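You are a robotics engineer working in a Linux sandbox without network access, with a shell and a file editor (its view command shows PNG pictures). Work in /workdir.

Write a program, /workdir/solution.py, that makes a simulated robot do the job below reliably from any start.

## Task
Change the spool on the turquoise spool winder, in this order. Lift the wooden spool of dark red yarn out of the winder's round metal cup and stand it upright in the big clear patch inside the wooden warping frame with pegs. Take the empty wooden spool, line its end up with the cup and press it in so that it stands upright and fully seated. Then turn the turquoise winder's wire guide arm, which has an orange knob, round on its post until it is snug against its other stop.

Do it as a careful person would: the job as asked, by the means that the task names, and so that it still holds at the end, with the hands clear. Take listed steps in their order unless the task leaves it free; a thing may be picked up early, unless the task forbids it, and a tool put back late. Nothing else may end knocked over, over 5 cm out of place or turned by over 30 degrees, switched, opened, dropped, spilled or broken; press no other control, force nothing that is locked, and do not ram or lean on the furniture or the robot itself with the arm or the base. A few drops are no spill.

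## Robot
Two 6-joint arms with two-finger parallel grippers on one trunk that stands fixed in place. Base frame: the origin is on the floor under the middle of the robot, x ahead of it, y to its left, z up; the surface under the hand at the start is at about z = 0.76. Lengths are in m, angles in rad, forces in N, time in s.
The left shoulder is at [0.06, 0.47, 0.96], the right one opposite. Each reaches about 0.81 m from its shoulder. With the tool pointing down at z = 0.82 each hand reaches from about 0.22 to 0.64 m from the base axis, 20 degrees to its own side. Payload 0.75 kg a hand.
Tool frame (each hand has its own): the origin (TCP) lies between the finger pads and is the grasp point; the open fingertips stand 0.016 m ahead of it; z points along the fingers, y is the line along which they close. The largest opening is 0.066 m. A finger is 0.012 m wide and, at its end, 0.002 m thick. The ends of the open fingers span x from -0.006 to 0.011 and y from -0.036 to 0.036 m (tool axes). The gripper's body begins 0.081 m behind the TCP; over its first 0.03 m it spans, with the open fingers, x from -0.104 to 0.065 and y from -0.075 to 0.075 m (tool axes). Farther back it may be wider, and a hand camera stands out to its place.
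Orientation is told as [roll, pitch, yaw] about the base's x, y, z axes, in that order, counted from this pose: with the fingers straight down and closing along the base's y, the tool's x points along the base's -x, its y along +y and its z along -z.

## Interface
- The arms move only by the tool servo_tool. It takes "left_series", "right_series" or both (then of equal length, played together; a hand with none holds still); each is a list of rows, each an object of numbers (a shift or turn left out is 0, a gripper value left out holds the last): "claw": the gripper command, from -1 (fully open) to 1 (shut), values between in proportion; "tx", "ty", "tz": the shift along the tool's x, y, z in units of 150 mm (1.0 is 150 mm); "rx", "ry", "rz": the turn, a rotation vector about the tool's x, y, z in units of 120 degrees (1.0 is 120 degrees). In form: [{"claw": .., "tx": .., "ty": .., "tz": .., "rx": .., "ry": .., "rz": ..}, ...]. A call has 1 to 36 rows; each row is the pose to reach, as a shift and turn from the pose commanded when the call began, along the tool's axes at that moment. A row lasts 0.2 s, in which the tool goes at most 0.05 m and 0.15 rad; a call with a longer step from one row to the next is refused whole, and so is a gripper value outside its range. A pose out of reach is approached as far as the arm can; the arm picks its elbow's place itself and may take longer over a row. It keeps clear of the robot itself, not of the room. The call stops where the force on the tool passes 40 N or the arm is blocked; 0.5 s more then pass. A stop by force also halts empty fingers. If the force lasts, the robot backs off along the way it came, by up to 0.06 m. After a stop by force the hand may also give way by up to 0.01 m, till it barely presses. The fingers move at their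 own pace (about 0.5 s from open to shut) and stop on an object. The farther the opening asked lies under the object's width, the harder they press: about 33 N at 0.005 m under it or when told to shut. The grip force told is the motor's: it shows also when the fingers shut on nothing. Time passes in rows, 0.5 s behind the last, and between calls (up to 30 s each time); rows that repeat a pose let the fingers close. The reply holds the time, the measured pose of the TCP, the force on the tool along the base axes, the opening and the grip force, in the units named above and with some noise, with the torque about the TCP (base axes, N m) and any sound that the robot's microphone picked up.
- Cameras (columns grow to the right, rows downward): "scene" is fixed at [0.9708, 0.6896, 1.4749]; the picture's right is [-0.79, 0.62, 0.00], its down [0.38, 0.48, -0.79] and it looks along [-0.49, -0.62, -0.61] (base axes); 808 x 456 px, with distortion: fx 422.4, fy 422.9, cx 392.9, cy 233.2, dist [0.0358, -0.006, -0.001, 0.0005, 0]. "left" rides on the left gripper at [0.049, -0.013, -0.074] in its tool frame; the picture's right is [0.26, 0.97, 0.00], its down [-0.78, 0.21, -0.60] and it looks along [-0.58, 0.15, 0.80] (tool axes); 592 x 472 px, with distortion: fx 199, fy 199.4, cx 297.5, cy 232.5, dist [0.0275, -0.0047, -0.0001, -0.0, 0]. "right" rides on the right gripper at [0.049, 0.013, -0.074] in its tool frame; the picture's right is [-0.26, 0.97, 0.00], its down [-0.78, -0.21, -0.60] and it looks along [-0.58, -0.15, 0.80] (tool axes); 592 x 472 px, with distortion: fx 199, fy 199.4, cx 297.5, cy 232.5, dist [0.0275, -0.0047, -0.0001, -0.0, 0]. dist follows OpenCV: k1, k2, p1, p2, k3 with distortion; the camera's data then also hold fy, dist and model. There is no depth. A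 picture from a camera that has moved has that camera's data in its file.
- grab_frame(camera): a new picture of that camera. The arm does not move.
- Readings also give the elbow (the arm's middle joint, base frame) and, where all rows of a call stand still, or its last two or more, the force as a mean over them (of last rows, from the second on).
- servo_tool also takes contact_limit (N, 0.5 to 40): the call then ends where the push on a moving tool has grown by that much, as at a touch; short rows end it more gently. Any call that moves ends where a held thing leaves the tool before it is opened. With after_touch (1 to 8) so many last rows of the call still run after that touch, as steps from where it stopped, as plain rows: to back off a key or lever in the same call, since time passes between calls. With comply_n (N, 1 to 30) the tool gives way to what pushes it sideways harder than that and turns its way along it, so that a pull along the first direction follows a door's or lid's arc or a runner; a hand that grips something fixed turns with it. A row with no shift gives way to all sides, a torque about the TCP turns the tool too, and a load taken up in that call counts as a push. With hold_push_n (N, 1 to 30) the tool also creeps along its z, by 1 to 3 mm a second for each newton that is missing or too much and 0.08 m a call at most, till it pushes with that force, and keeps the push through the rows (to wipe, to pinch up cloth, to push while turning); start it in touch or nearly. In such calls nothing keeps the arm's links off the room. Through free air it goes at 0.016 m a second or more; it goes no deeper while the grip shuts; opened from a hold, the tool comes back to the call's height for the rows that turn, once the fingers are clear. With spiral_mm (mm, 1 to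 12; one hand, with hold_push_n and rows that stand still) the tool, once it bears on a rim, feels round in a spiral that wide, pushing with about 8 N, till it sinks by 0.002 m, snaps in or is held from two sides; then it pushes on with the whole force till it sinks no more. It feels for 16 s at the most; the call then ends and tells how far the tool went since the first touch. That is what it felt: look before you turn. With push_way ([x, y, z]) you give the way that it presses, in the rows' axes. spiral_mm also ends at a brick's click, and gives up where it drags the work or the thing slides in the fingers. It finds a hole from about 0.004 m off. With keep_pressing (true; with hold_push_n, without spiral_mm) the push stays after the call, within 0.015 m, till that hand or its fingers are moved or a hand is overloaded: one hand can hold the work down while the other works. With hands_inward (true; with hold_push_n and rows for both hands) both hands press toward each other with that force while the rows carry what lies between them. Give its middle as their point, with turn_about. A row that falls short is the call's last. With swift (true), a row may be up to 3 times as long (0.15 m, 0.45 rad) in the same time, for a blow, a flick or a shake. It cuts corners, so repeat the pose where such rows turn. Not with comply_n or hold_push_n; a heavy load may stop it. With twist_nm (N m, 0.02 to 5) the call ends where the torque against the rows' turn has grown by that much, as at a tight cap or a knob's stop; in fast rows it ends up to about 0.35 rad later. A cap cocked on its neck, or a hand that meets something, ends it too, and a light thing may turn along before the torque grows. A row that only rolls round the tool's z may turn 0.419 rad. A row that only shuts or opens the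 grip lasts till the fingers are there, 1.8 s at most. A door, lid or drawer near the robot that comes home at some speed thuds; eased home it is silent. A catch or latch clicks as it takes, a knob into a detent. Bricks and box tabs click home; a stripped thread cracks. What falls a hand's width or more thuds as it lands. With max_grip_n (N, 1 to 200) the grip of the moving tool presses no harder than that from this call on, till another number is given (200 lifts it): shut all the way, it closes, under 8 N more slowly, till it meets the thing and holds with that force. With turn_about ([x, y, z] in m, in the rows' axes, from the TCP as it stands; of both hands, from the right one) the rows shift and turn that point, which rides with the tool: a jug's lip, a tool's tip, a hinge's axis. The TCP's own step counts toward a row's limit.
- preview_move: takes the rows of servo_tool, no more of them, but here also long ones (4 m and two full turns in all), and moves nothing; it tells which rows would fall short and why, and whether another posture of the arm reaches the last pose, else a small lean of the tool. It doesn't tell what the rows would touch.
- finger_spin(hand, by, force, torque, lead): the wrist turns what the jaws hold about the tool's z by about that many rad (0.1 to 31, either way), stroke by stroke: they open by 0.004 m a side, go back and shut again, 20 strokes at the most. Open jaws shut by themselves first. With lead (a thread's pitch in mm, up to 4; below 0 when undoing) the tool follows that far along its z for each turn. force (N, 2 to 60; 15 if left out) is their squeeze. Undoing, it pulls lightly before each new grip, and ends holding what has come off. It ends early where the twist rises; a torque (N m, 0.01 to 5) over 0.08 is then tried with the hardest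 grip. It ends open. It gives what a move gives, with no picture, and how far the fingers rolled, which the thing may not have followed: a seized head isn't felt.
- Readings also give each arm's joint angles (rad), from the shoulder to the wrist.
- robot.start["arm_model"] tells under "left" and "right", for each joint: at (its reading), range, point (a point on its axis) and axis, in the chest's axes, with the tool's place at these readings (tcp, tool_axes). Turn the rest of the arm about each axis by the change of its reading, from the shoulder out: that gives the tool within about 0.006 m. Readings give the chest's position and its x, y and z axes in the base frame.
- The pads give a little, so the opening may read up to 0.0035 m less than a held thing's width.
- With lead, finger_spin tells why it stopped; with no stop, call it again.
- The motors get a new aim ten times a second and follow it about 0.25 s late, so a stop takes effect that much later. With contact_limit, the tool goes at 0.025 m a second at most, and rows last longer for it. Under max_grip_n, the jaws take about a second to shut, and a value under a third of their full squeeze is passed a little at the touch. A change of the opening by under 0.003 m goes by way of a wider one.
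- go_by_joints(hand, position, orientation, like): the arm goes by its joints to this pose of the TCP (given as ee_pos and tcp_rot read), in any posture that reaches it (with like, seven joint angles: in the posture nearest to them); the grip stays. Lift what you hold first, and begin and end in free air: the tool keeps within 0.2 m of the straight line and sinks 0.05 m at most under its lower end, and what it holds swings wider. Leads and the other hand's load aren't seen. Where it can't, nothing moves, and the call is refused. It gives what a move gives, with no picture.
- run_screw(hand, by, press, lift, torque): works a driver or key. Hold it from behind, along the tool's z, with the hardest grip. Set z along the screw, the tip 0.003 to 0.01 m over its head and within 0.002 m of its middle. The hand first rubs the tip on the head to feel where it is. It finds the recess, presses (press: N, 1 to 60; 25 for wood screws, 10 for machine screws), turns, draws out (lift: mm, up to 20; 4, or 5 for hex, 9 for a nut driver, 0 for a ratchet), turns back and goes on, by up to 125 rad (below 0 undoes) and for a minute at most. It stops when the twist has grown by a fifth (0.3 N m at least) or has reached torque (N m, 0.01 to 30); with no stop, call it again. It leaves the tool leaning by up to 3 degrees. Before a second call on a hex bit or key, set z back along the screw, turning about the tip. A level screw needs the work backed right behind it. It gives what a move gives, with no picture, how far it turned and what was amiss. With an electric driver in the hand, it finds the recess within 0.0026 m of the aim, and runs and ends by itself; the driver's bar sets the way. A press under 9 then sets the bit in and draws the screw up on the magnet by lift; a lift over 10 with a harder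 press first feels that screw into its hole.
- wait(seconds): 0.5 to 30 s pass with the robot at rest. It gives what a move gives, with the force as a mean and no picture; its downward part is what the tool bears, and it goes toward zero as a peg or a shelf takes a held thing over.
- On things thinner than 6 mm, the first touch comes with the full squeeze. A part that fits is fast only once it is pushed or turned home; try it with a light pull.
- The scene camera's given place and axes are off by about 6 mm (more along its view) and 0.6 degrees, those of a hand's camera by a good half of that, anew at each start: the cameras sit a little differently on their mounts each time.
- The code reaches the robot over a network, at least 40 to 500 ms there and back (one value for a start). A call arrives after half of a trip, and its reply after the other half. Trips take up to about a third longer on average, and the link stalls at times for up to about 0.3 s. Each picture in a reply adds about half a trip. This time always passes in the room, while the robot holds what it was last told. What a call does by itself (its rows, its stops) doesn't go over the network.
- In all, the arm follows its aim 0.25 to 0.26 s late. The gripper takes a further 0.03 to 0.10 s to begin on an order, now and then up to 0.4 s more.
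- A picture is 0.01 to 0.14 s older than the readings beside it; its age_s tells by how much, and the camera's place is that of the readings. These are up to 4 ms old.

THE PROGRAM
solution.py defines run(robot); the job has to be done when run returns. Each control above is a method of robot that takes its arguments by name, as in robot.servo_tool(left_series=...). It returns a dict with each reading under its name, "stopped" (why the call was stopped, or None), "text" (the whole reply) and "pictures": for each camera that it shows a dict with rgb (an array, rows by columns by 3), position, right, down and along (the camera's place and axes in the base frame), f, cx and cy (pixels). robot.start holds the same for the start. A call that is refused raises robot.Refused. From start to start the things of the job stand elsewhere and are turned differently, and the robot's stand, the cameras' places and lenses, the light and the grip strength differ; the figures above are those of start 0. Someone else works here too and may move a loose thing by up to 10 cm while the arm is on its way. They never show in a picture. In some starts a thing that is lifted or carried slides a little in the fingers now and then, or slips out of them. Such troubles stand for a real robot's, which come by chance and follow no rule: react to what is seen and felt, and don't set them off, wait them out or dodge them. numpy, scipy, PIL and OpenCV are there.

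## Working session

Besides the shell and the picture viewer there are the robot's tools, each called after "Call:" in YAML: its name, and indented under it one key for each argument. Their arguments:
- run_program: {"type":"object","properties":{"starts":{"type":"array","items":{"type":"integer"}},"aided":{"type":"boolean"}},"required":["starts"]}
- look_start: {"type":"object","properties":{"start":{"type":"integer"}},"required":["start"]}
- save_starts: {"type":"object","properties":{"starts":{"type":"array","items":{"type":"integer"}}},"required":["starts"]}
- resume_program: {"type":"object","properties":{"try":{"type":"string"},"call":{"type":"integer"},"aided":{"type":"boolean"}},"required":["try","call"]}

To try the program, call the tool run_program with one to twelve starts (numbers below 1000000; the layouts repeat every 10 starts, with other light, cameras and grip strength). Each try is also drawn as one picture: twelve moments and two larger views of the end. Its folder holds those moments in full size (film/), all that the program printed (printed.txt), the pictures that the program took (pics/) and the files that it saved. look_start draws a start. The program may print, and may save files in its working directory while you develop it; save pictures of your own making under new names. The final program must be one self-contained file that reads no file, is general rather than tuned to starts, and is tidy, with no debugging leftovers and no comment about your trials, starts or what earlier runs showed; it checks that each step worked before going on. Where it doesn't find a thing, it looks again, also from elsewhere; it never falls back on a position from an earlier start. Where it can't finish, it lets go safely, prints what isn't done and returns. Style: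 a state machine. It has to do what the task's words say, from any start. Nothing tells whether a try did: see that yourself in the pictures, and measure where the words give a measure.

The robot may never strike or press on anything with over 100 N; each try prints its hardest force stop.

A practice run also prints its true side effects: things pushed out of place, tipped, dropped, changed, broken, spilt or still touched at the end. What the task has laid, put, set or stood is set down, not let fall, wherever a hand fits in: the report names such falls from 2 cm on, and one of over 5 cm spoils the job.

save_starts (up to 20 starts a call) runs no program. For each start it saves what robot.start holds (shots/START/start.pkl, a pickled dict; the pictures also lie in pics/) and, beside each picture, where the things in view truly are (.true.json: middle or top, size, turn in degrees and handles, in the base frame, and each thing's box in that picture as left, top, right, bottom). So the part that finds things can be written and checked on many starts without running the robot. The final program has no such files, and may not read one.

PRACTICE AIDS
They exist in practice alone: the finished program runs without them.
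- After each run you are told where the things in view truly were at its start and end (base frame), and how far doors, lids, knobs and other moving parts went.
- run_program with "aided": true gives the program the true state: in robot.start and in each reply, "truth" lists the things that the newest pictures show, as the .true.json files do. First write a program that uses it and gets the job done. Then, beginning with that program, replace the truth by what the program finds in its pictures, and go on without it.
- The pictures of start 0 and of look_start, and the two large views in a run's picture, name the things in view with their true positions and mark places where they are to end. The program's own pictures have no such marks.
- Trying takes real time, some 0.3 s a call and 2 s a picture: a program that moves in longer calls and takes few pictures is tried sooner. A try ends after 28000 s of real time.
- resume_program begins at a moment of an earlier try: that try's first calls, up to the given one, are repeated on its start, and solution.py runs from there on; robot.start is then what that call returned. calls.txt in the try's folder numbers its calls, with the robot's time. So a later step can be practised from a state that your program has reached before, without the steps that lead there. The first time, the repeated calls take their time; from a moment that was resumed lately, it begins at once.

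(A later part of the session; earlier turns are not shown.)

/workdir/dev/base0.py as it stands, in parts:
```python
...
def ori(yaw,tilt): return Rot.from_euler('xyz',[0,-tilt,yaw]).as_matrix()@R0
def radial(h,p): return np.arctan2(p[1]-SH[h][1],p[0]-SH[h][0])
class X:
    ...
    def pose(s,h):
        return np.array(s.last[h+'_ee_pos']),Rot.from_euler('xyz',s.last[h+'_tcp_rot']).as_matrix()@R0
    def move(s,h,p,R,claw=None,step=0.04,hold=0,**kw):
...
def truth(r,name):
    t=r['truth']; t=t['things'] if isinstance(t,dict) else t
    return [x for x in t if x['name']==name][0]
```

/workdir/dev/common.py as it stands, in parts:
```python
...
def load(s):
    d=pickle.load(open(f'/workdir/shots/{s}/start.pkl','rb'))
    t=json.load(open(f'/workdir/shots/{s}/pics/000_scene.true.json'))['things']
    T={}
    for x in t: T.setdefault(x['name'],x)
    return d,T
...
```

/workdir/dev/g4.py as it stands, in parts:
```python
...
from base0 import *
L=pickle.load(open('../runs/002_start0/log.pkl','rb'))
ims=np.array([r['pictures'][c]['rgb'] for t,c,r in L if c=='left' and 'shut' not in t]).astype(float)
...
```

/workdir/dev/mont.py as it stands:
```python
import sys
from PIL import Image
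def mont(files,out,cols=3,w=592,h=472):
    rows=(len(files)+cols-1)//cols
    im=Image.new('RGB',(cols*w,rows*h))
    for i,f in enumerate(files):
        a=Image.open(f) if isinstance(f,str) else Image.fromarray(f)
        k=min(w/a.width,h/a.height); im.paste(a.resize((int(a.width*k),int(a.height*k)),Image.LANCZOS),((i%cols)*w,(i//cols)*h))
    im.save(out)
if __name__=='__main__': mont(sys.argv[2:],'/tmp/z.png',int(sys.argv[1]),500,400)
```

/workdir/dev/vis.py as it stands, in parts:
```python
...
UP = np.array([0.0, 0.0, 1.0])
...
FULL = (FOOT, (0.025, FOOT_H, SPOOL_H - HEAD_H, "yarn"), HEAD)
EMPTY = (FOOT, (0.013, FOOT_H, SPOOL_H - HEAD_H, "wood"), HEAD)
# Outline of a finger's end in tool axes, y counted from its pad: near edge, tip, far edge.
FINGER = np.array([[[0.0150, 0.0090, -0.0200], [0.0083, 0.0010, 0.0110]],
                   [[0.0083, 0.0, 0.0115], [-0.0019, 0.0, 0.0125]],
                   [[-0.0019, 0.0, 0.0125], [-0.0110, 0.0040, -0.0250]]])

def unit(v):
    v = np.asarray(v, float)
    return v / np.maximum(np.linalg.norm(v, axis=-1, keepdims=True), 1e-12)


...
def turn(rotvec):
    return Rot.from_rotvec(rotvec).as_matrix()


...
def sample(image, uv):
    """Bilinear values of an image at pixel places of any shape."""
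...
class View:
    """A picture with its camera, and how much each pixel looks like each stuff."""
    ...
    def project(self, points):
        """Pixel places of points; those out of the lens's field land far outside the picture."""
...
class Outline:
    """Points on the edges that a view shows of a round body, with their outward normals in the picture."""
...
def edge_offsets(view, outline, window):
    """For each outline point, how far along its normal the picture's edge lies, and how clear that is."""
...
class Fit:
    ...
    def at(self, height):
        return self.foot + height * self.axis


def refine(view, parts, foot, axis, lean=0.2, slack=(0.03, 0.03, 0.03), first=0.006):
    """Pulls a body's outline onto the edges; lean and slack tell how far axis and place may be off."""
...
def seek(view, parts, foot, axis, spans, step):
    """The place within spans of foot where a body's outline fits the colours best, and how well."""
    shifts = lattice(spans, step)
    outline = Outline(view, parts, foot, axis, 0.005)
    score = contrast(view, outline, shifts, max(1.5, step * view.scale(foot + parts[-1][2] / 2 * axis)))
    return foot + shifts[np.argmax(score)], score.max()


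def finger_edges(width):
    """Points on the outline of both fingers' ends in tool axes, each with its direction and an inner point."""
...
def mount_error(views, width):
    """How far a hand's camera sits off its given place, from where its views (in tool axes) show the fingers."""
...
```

```bash
cd /workdir/dev; cat > g6.py <<'EOF'
from common import *
from mont import mont
import vis
from vis import *
from scipy.optimize import least_squares
R0=np.diag([-1.,1,-1])
def toolview(pic,h):
    s=1 if h=='left' else -1
    al=unit([-0.576,0.1527*s,0.803]); ri=unit([0.2562*s,0.9666,0]); p=dict(pic)
    p.update(position=np.array([0.0486,-0.0129*s,-0.0739]),along=al,right=ri,down=np.cross(al,ri)); return View(p)
if __name__=='__main__':
  vis.FINGER=np.array([[[14.7*.75+6.1*.25,26.5*.75+3.2*.25,-30.3*.75+4],[6.1,3.2,16]],[[8.3,0,11.5],[-1.9,0,12.5]],[[-1.1,-0.5,10.9],[-16.1,4.1,-23.9]]])/1e3
  V=[(toolview(load(s)[0]['pictures'][h],h),load(s)[0][h+'_grip_width']) for s in range(20) for h in ('left','right')]
  for it in range(3):
    E=[mount_error([v],w) for v,w in V]; e=np.array([x[0] for x in E])
    print('mean',e.mean(0)*1e3,'sd',e.std(0)*1e3,'L',e[::2].mean(0)*1e3,'R',e[1::2].mean(0)*1e3,'score',np.mean([x[1] for x in E]),min(x[1] for x in E))
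    obs=[]
    for (v,w),ee in zip(V,e):
        P,A,I=finger_edges(w); uv=v.project(P-ee); n=unit(v.project(P-ee+1e-4*A)-uv)[:,::-1]*[1,-1]; n*=np.sign(np.sum(n*(uv-v.project(I-ee)),1))[:,None]
        st=np.arange(-3,3.01,0.25); g=v.rgb.mean(-1); q=uv[:,None]+st[None,:,None]*n[:,None]
        d=sample(g,q+n[:,None])-sample(g,q-n[:,None]); obs.append((uv+st[d.argmax(1)][:,None]*n,n,np.clip(d.max(1)/0.1,0,1)))
    F0=vis.FINGER.copy()
    def res(x):
        vis.FINGER=F0+x[:18].reshape(3,2,3)*1e-3; r=[x[:18]/4]
        for i,((v,w),(uv,n,c)) in enumerate(zip(V,obs)):
            t=x[18+6*i:21+6*i]; ro=x[21+6*i:24+6*i]; P=finger_edges(w)[0]-t*1e-3
            P=(P-v.eye)@turn(np.radians(ro))+v.eye
            r+=[c*np.sum((v.project(P)-uv)*n,1)/0.6,t/2,ro/0.3]
        return np.concatenate(r)
    s=least_squares(res,np.r_[np.zeros(18),np.c_[e*1e3,0*e].ravel()],loss='soft_l1',max_nfev=8); res(s.x)
    print(np.median(np.abs(s.fun)),s.x[18:].reshape(-1,6).std(0),(vis.FINGER*1e3).round(1).tolist())
  out=[]
  for (v,w) in V[:24]:
    ee,_=mount_error([v],w); im=cv2.resize((v.rgb**0.7*255).astype(np.uint8),None,fx=2,fy=2)
    for u in v.project(finger_edges(w)[0]-ee): cv2.circle(im,(int(u[0]*2+1),int(u[1]*2+1)),1,(0,255,0),-1)
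    out.append(im[320:540,330:860])
  mont(out,'/tmp/z.png',4,400,166)
EOF
time python3 g6.py
```

```text
mean [-0.705  0.05  -3.015] sd [2.68737325 1.99286226 3.02105528] L [-0.55  0.28 -3.22] R [-0.86 -0.18 -2.81] score 0.73536 0.58002585
0.27345907276393594 [2.46774803 1.8952731  2.8676796  0.1337698  0.16092103 0.19868293] [[[17.5, 16.9, -24.6], [9.5, 0.1, 14.7]], [[10.2, -0.6, 14.4], [-0.6, -1.0, 13.7]], [[-1.1, -0.6, 11.4], [-15.6, 3.3, -29.0]]]
mean [-0.225  0.06   1.15 ] sd [2.53029149 2.01156655 2.86626935] L [-0.06  0.66  0.98] R [-0.39 -0.54  1.32] score 0.7560048 0.59652245
0.2769286197031403 [2.45630032 1.88809439 2.86104319 0.16819441 0.17294196 0.18965161] [[[17.7, 16.8, -24.8], [9.5, 0.1, 14.8]], [[10.8, -0.7, 14.6], [-0.7, -1.0, 14.0]], [[-1.1, -0.7, 11.3], [-15.2, 3.0, -30.0]]]
mean [-0.29   0.055  1.515] sd [2.4987797  2.01593031 2.86840984] L [-0.15  0.72  1.35] R [-0.43 -0.61  1.68] score 0.75106704 0.5920941
0.2749453922753108 [2.44477122 1.91411762 2.83201801 0.16918067 0.18685932 0.21271218] [[[17.8, 15.9, -25.0], [9.6, -0.8, 14.6]], [[10.9, -0.9, 13.1], [-0.7, -1.4, 12.1]], [[-0.2, -1.0, 11.0], [-14.2, 2.6, -30.5]]]
real	4m7.561s
user	4m9.139s
sys	0m3.550s
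```

View /tmp/z.png

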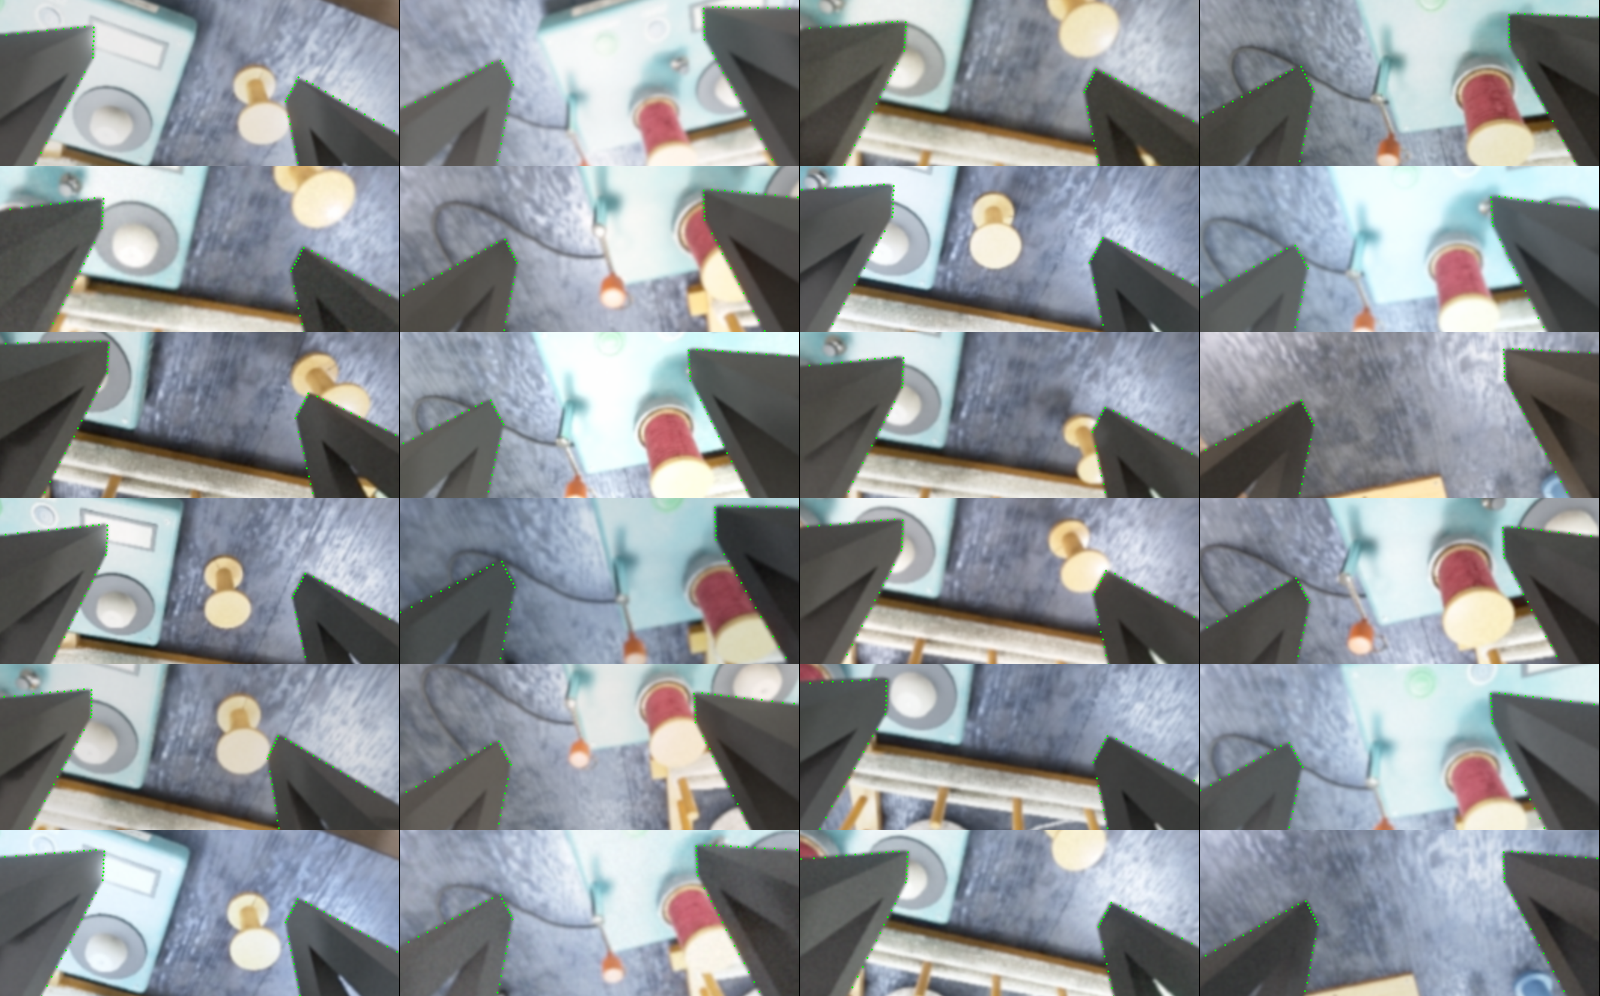

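```bash
cd /workdir/dev; python3 - <<'EOF'
import re
s=open('vis.py').read()
a=s.index('FINGER = np.array'); b=s.index('def unit')
s=s[:a]+'''FINGER = np.array([[[0.0180, 0.0168, -0.0262], [0.0098, 0.0001, 0.0134]],
                   [[0.0108, -0.0007, 0.0132], [-0.0004, -0.0010, 0.0126]],
                   [[-0.0008, -0.0007, 0.0099], [-0.0149, 0.0030, -0.0314]]])


'''+s[b:]
open('vis.py','w').write(s)
EOF
cat > dr.py <<'EOF'
from vis import *
def draw(v,items,box=None,k=2):
    im=cv2.resize((v.rgb*255).astype(np.uint8),None,fx=k,fy=k,interpolation=cv2.INTER_CUBIC)
    for parts,f in items:
        o=Outline(v,parts,f.foot,f.axis)
        for u,b in zip(o.uv,o.border):
            if abs(u).max()<3000: cv2.circle(im,(int((u[0]+.5)*k),int((u[1]+.5)*k)),1,(0,255,0) if b else (0,0,255),-1)
    return im if box is None else im[box[1]*k:box[3]*k,box[0]*k:box[2]*k]
EOF
cat > g7.py <<'EOF'
from common import *
from mont import mont
from dr import *
from g6 import toolview
import time
L=pickle.load(open('../runs/002_start0/log.pkl','rb'))
D={t:r['pictures'][c] for t,c,r in L}
tags=['f16','f10','f5','e16','e10','e5']
t0=time.time()
for t in tags: print(mount_error([toolview(D[t],'left')],0.0655))
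print(mount_error([toolview(D[t],'left') for t in tags],0.0655),time.time()-t0)
def mk(fh,hh,yr,cr,full,R=0.029,H=0.103): return ((R,0,fh,'wood'),(yr if full else cr,fh,H-hh,'yarn' if full else 'wood'),(R,H-hh,H,'wood'))
out=[];F={}
for t in tags:
    v=View(D[t]); parts=FULL if t[0]=='f' else EMPTY; foot=np.array([.48,-.08,.836] if t[0]=='f' else [.391,.205,.76])
    t0=time.time(); f0,sc=seek(v,parts,foot,UP,[0.024]*3,0.003); f=refine(v,parts,f0,UP); F[t]=(v,f)
    print(t,round(sc,2),((f0-foot)*1e3).round(1),'top err',((f.at(.103)-foot-.103*UP)*1e3).round(1),np.degrees(f.axis[:2]).round(2),round(f.match,2),round(f.seen,2),round(time.time()-t0,2))
    out.append(draw(v,[(parts,f)],(190,0,420,210)))
mont(out,'/tmp/z.png',3,460,420)
def cost(x):
    c=[]
    for t in ('f10','f5','e10','e5'):
        v,f=F[t]; p=mk(*x[:4],t[0]=='f',H=x[4]); g=refine(v,p,f.foot,f.axis,first=0.002); o=Outline(v,p,g.foot,g.axis,0.002); off,cl=edge_offsets(v,o,2.5); cl=cl*o.border
        c.append(np.sum(cl*np.minimum(np.abs(off),1.5))/cl.sum())
    return np.mean(c)
x=np.array([.015,.008,.025,.013,.103]); best=cost(x)
for st in (0.001,0.001,0.0005,0.0005,0.0002):
    for i in range(5):
        for s in (st,-st):
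            y=x.copy(); y[i]+=s; c=cost(y)
            if c<best: best,x=c,y; break
    print(x,best)
EOF
python3 g7.py
```

```text
(array([0.0006, 0.002 , 0.003 ]), np.float32(0.73252463))
(array([0.0008, 0.002 , 0.0026]), np.float32(0.76054394))
(array([0.0008, 0.002 , 0.0026]), np.float32(0.764698))
(array([0.0008, 0.002 , 0.003 ]), np.float32(0.7018821))
(array([0.0008, 0.002 , 0.0028]), np.float32(0.69486433))
(array([0.0008, 0.002 , 0.003 ]), np.float32(0.7857347))
(array([0.0008, 0.002 , 0.0028]), np.float32(0.7520871)) 1.5306987762451172
f16 0.35 [ 6. 12. -9.] top err [ 2.5  4.  -9.6] [-3.5  -6.83] 0.8 1.0 0.13
f10 0.4 [ 3.  9. -6.] top err [-0.6  0.4 -8.4] [-3.42 -6.88] 0.69 1.0 0.13
f5 0.45 [ 0.  9. -3.] top err [-1.6 -1.5 -7.2] [-3.33 -6.52] 0.62 0.93 0.14
e16 0.41 [ 0. 12. -3.] top err [  5.2   8.8 -10.3] [-1.12 -7.76] 0.91 0.86 0.11
e10 0.47 [-18.  12.   3.] top err [-3.7 -4.2 -8.7] [-1.82 -6.43] 0.88 0.92 0.11
e5 0.48 [-15.   6.   0.] top err [-4.9 -7.  -6.6] [-1.53 -6.15] 0.77 0.91 0.11
[0.016 0.007 0.026 0.013 0.103] 0.3776799685808563
[0.015 0.006 0.026 0.013 0.103] 0.35266785971575587
[0.015  0.0055 0.0265 0.013  0.1035] 0.3266800785906851
[0.0145 0.006  0.0265 0.013  0.1035] 0.31057607707864493
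[0.0143 0.0058 0.0265 0.013  0.1037] 0.3038541242200682
```

View /tmp/z.png

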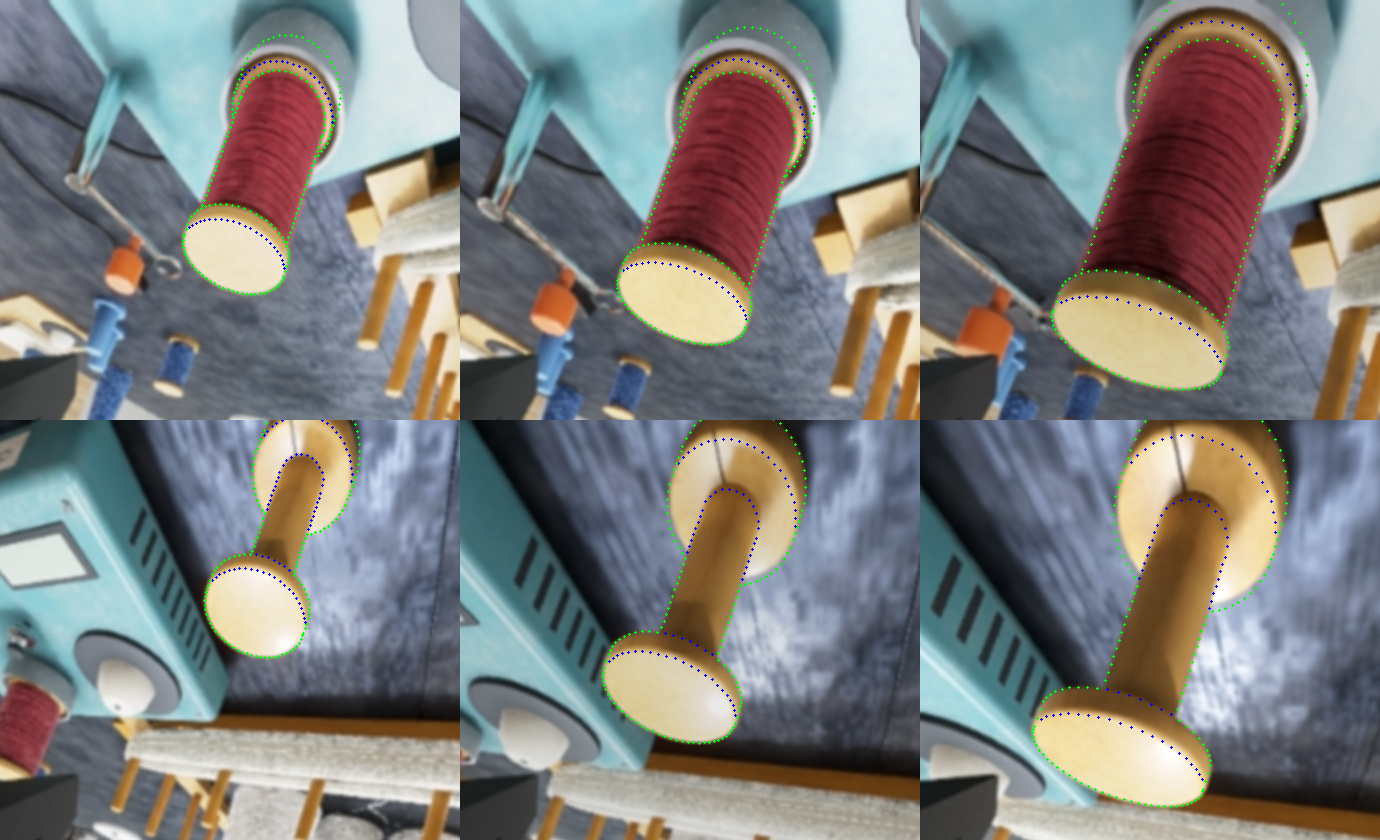

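```bash
cd /workdir; cat dev/base0.py > solution.py; cat >> solution.py <<'EOF'
def run(robot):
    x=X(robot)
    full=np.array(truth(robot.start,'full spool')['centre'])+[0,0,0.048]
    x.move('right',[0.3,-0.45,1.1],ori(0.1,0.2))
    R=ori(radial('left',full),np.radians(45)); P=full-R[:,2]*0.05
    def show(tag):
        pm,Rm=x.pose('left'); print(tag,'t=%.1f'%x.last['clock'],np.round((pm-x.cmd['left'][0])*1e3,1),x.last['left_wrist_force'],x.last['left_joint angles'][1:6:2])
    def wait(t): x.last=robot.wait(seconds=t); show('wait')
    def path(ps):
        p0=x.cmd['left'][0]
        x.last=robot.servo_tool(left_series=[dict(zip(('tx','ty','tz'),map(float,R.T@(p-p0)/0.15))) for p in ps]); x.cmd['left']=(ps[-1],R); show('path')
    Z=np.array([0,0,0.001])
    x.move('left',P-R[:,2]*0.08,R); x.move('left',P,R)
    for t in (2,4,8,16): wait(t)
    x.move('left',P+20*Z,R)
    for t in (2,4,8): wait(t)
    path([P+20*Z]*15)
    x.move('left',P,R)
    for t in (2,4,8): wait(t)
    path([P]*15)
    for d in (3,6,4,0,-2,5):
        s=np.sign(P[2]+d*1e-3-x.pose('left')[0][2]); path([P+(d+8*s)*Z]*3+[P+d*Z])
    wait(3)
    for d in (10,0,3):
        path([P+(d+k)*Z for k in (14,-12,10,-8,6,-4,2,0)])
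    wait(3)
    print(robot.preview_move(left_series=[{'tx':0.0}]))
    print(robot.preview_move(left_series=[{'tx':-2.0}]))
EOF
```

```text
(no output)
```

Call:
run_program:
  starts: [1]
  aided: true

```text
start 1: the program ran to its end; ended at 101 s after 30 calls; force stops 0; side effects: none; picture: runs/003_start1/film.png
truly, at the start (base frame, m): full spool middle [0.43, -0.08, 0.887], turned -90.0 degrees; space inside the warping board top [0.7, 0.32, 0.76], turned -90.0 degrees; empty spool middle [0.319, 0.22, 0.811], turned -79.0 degrees; spool winder chuck top [0.43, -0.08, 0.836], turned -90.0 degrees; spool winder guide arm middle [0.405, -0.185, 0.89], turned to 0.0 degrees (shut 0.0, open 75.0); spool winder run key middle [0.32, -0.12, 0.824], slid to -0.0 (shut 0.0, open 0.002); counter zero key middle [0.32, -0.055, 0.824], slid to -0.0 (shut 0.0, open 0.002); spool winder chuck middle [0.43, -0.08, 0.835], turned to -0.0 degrees (shut 0.0, open 360.0); spool winder middle [0.39, -0.05, 0.808], turned -90.0 degrees; taut yarn hank middle [0.576, 0.2, 0.813], turned -90.0 degrees; spool winder cord middle [0.429, -0.358, 0.769]
truly, at the end (base frame, m): full spool middle [0.43, -0.08, 0.887], turned -90.0 degrees; space inside the warping board top [0.7, 0.32, 0.76], turned -90.0 degrees; empty spool middle [0.319, 0.22, 0.811], turned -79.0 degrees; spool winder chuck top [0.43, -0.08, 0.836], turned -90.0 degrees; spool winder guide arm middle [0.405, -0.185, 0.89], turned to 0.0 degrees (shut 0.0, open 75.0); spool winder chuck middle [0.43, -0.08, 0.835], turned to -0.0 degrees (shut 0.0, open 360.0); counter zero key middle [0.32, -0.055, 0.824], slid to -0.0 (shut 0.0, open 0.002); spool winder middle [0.39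, -0.05, 0.808], turned -90.0 degrees; spool winder run key middle [0.32, -0.12, 0.824], slid to -0.0 (shut 0.0, open 0.002); taut yarn hank middle [0.576, 0.2, 0.813], turned -90.0 degrees; spool winder cord middle [0.429, -0.358, 0.769]; spool winder plug middle [0.573, -0.42, 0.78], turned -88.0 degrees; yarn cone middle [0.786, 0.079, 0.847], turned -90.0 degrees
truly, parts that move: spool winder guide arm turns from 0 (shut) to 75 (open) degrees: 0 at the start, 0 to 0 on the way, 0 at the end; spool winder run key slides from 0 (shut) to 2 (open) mm: -0 at the start, -0 to -0 on the way, -0 at the end; counter zero key slides from 0 (shut) to 2 (open) mm: -0 at the start, -0 to -0 on the way, -0 at the end; spool winder chuck turns from 0 (shut) to 360 (open) degrees: -0 at the start, -0 to -0 on the way, -0 at the end
ne', 'centre': [0.786, 0.079, 0.847], 'size': [0.15, 0.15, 0.174], 'yaw': -90.0, 'tilt': 0, 'foot_top_z': [0.76, 0.934]}], 'pictures': {}}
{'stopped': None, 'text': 'left hand would fall short: row 1 (row 1: the arm is stretched; short by 0.196 m and 0.0 rad; no clear posture reaches the last pose from here)', 'left hand would fall short': 'row 1 (row 1: the arm is stretched; short by 0.196 m and 0.0 rad; no clear posture reaches the last pose from here)', 'truth': [{'name': 'full spool', 'centre': [0.43, -0.08, 0.887], 'size': [0.058, 0.058, 0.103], 'yaw': -90.0, 'tilt': 0, 'foot_top_z': [0.836, 0.939]}, {'name': 'space inside the warping board', 'top': [0.7, 0.32, 0.76], 'size': [0.17, 0.14], 'yaw': -90.0}, {'name': 'empty spool', 'centre': [0.319, 0.22, 0.811], 'size': [0.058, 0.058, 0.103], 'yaw': -79.0, 'tilt': 0, 'foot_top_z': [0.76, 0.863]}, {'name': 'spool winder chuck', 'top': [0.43, -0.08, 0.836], 'size': [0.062, 0.062], 'yaw': -90.0}, {'name':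 'spool winder guide arm', 'centre': [0.405, -0.185, 0.89], 'handles': [[0.43, -0.185, 0.927]], 'moves': 'turns', 'axis': [0.0, 0.0, 1.0], 'pivot': [0.38, -0.185, 0.822], 'now': 0.0, 'shut_open': [0.0, 75.0]}, {'name': 'spool winder chuck', 'centre': [0.43, -0.08, 0.835], 'moves': 'turns', 'axis': [0.0, 0.0, 1.0], 'pivot': [0.43, -0.08, 0.836], 'now': -0.0, 'shut_open': [0.0, 360.0]}, {'name': 'counter zero key', 'centre': [0.32, -0.055, 0.824], 'handles': [[0.32, -0.055, 0.825]], 'moves': 'slides', 'axis': [0.0, 0.0, -1.0], 'now': -0.0, 'shut_open': [0.0, 0.002]}, {'name': 'spool winder', 'centre': [0.39, -0.05, 0.808], 'size': [0.3, 0.22, 0.096], 'yaw': -90.0, 'tilt': 0, 'foot_top_z': [0.76, 0.856]}, {'name': 'spool winder run key', 'centre': [0.32, -0.12, 0.824], 'handles': [[0.32, -0.12, 0.825]], 'moves': 'slides', 'axis': [0.0, 0.0, -1.0], 'now': -0.0, 'shut_open': [0.0, 0.002]}, {'name': 'taut yarn hank', 'centre': [0.576, 0.2, 0.813], 'size': [0.55, 0.046, 0.046], 'yaw': -90.0, 'tilt': 0, 'foot_top_z': [0.79, 0.836]}, {'name': 'spool winder cord', 'centre': [0.429, -0.358, 0.769], 'corners': [[0.541, -0.421, 0.78], [0.47, -0.201, 0.78], [0.356, -0.368, 0.766], [0.376, -0.428, 0.765]], 'top_z': 0.78}, {'name': 'spool winder plug', 'centre': [0.573, -0.42, 0.78], 'size': [0.036, 0.04, 0.043], 'yaw': -88.0, 'tilt': 20, 'foot_top_z': [0.753, 0.807]}, {'name': 'yarn cone', 'centre': [0.786, 0.079, 0.847], 'size': [0.15, 0.15, 0.174], 'yaw': -90.0, 'tilt': 0, 'foot_top_z': [0.76, 0.934]}], 'pictures': {}}
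```

```bash
cd /workdir; cut -c1-150 runs/003_start1/printed.txt | head -29
```

```text
right t=2.4 cmd [ 0.3  -0.45  1.1 ] err mm [ 1.7  0.7 -1.2] deg [-0.57  0.69  0.  ] F [10.5, 1.2, 8.7] w 0.0659 0.1 None []
left t=5.0 cmd [ 0.3787 -0.0037  1.0269] err mm [-1.3  1.5  7.3] deg [-0.1  -0.09  0.02] F [-1.1, 0.2, 5.4] w 0.0659 0.0 None []
left t=6.0 cmd [ 0.4103 -0.0507  0.9704] err mm [-3.7  3.6  1.8] deg [ 0.05  0.48 -0.07] F [-10.9, 15.1, -0.9] w 0.0659 0.0 None []
wait t=8.6 [-2.7  2.3  1.9] [-9.0, 12.7, 0.0] [0.496, 1.351, 0.517]
wait t=13.2 [-1.9  1.7  2.4] [-7.5, 8.6, 0.9] [0.497, 1.347, 0.515]
wait t=21.7 [-1.3  1.4  2.2] [-3.5, 5.9, 1.8] [0.499, 1.346, 0.515]
wait t=38.3 [-0.8  1.   0.5] [-3.0, 3.5, 1.5] [0.503, 1.344, 0.513]
left t=39.1 cmd [ 0.4103 -0.0507  0.9904] err mm [ -0.9   1.4 -13.2] deg [ 0.01  1.17 -0.11] F [-5.7, 6.7, -6.0] w 0.0659 0.0 None []
wait t=41.7 [ -0.7   1.1 -12. ] [-3.9, 5.9, -5.7] [0.503, 1.311, 0.565]
wait t=46.3 [ -0.3   1.1 -10.3] [-3.2, 2.9, -3.6] [0.501, 1.307, 0.565]
wait t=54.9 [ 0.3  0.7 -8.4] [-0.3, -0.7, -1.4] [0.499, 1.304, 0.567]
path t=58.5 [ 0.4  0.7 -7.9] [-0.8, -0.3, -1.4] [0.499, 1.304, 0.569]
left t=59.3 cmd [ 0.4103 -0.0507  0.9704] err mm [ 1.3 -0.4  7.8] deg [-0.02 -0.49 -0.19] F [2.3, -2.6, 6.5] w 0.0659 0.1 None []
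wait t=61.9 [ 1.1 -0.4  6.2] [-0.7, -0.6, 5.2] [0.501, 1.332, 0.517]
wait t=66.5 [1.2 0.2 4.9] [-2.2, 1.6, 3.9] [0.503, 1.333, 0.517]
wait t=75.0 [1.2 0.3 2.5] [-2.2, 3.1, 2.8] [0.504, 1.335, 0.517]
path t=78.6 [1.1 0.3 1.9] [-2.4, 2.9, 2.2] [0.506, 1.335, 0.515]
path t=80.1 [1.1 0.2 1. ] [0.9, -0.4, 4.1] [0.506, 1.325, 0.531]
path t=81.5 [ 1.   0.3 -0.7] [6.7, -8.6, 3.8] [0.506, 1.319, 0.539]
path t=82.8 [ 0.2  1.9 -5.1] [-3.6, 5.8, -2.1] [0.506, 1.34, 0.518]
path t=84.2 [0.6 1.1 0.9] [1.8, -0.7, 3.5] [0.506, 1.335, 0.52]
path t=85.6 [-0.8  2.6 -4.2] [-8.5, 13.3, -3.8] [0.506, 1.36, 0.499]
path t=87.0 [ 0.5  1.3 -2.9] [7.3, -9.2, 3.7] [0.506, 1.328, 0.532]
wait t=90.7 [ 0.1  1.3 -3.7] [4.9, -5.9, 2.6] [0.506, 1.332, 0.531]
path t=92.9 [ 0.2  0.7 -5.8] [-3.5, 6.2, -2.7] [0.506, 1.321, 0.543]
path t=95.1 [ 0.   0.5 -0.4] [-2.7, 4.3, 0.2] [0.508, 1.339, 0.515]
path t=97.3 [ 0.3  0.6 -1.6] [2.4, -2.6, 1.4] [0.508, 1.332, 0.525]
wait t=100.9 [ 0.1  0.7 -1.9] [1.4, -1.8, 0.7] [0.508, 1.332, 0.525]
{'stopped': None, 'text': 'every row is in reach', 'every row is in reach': '', 'truth': [{'name': 'full spool', 'centre': [0.43, -0.08, 0.887], 'size
```

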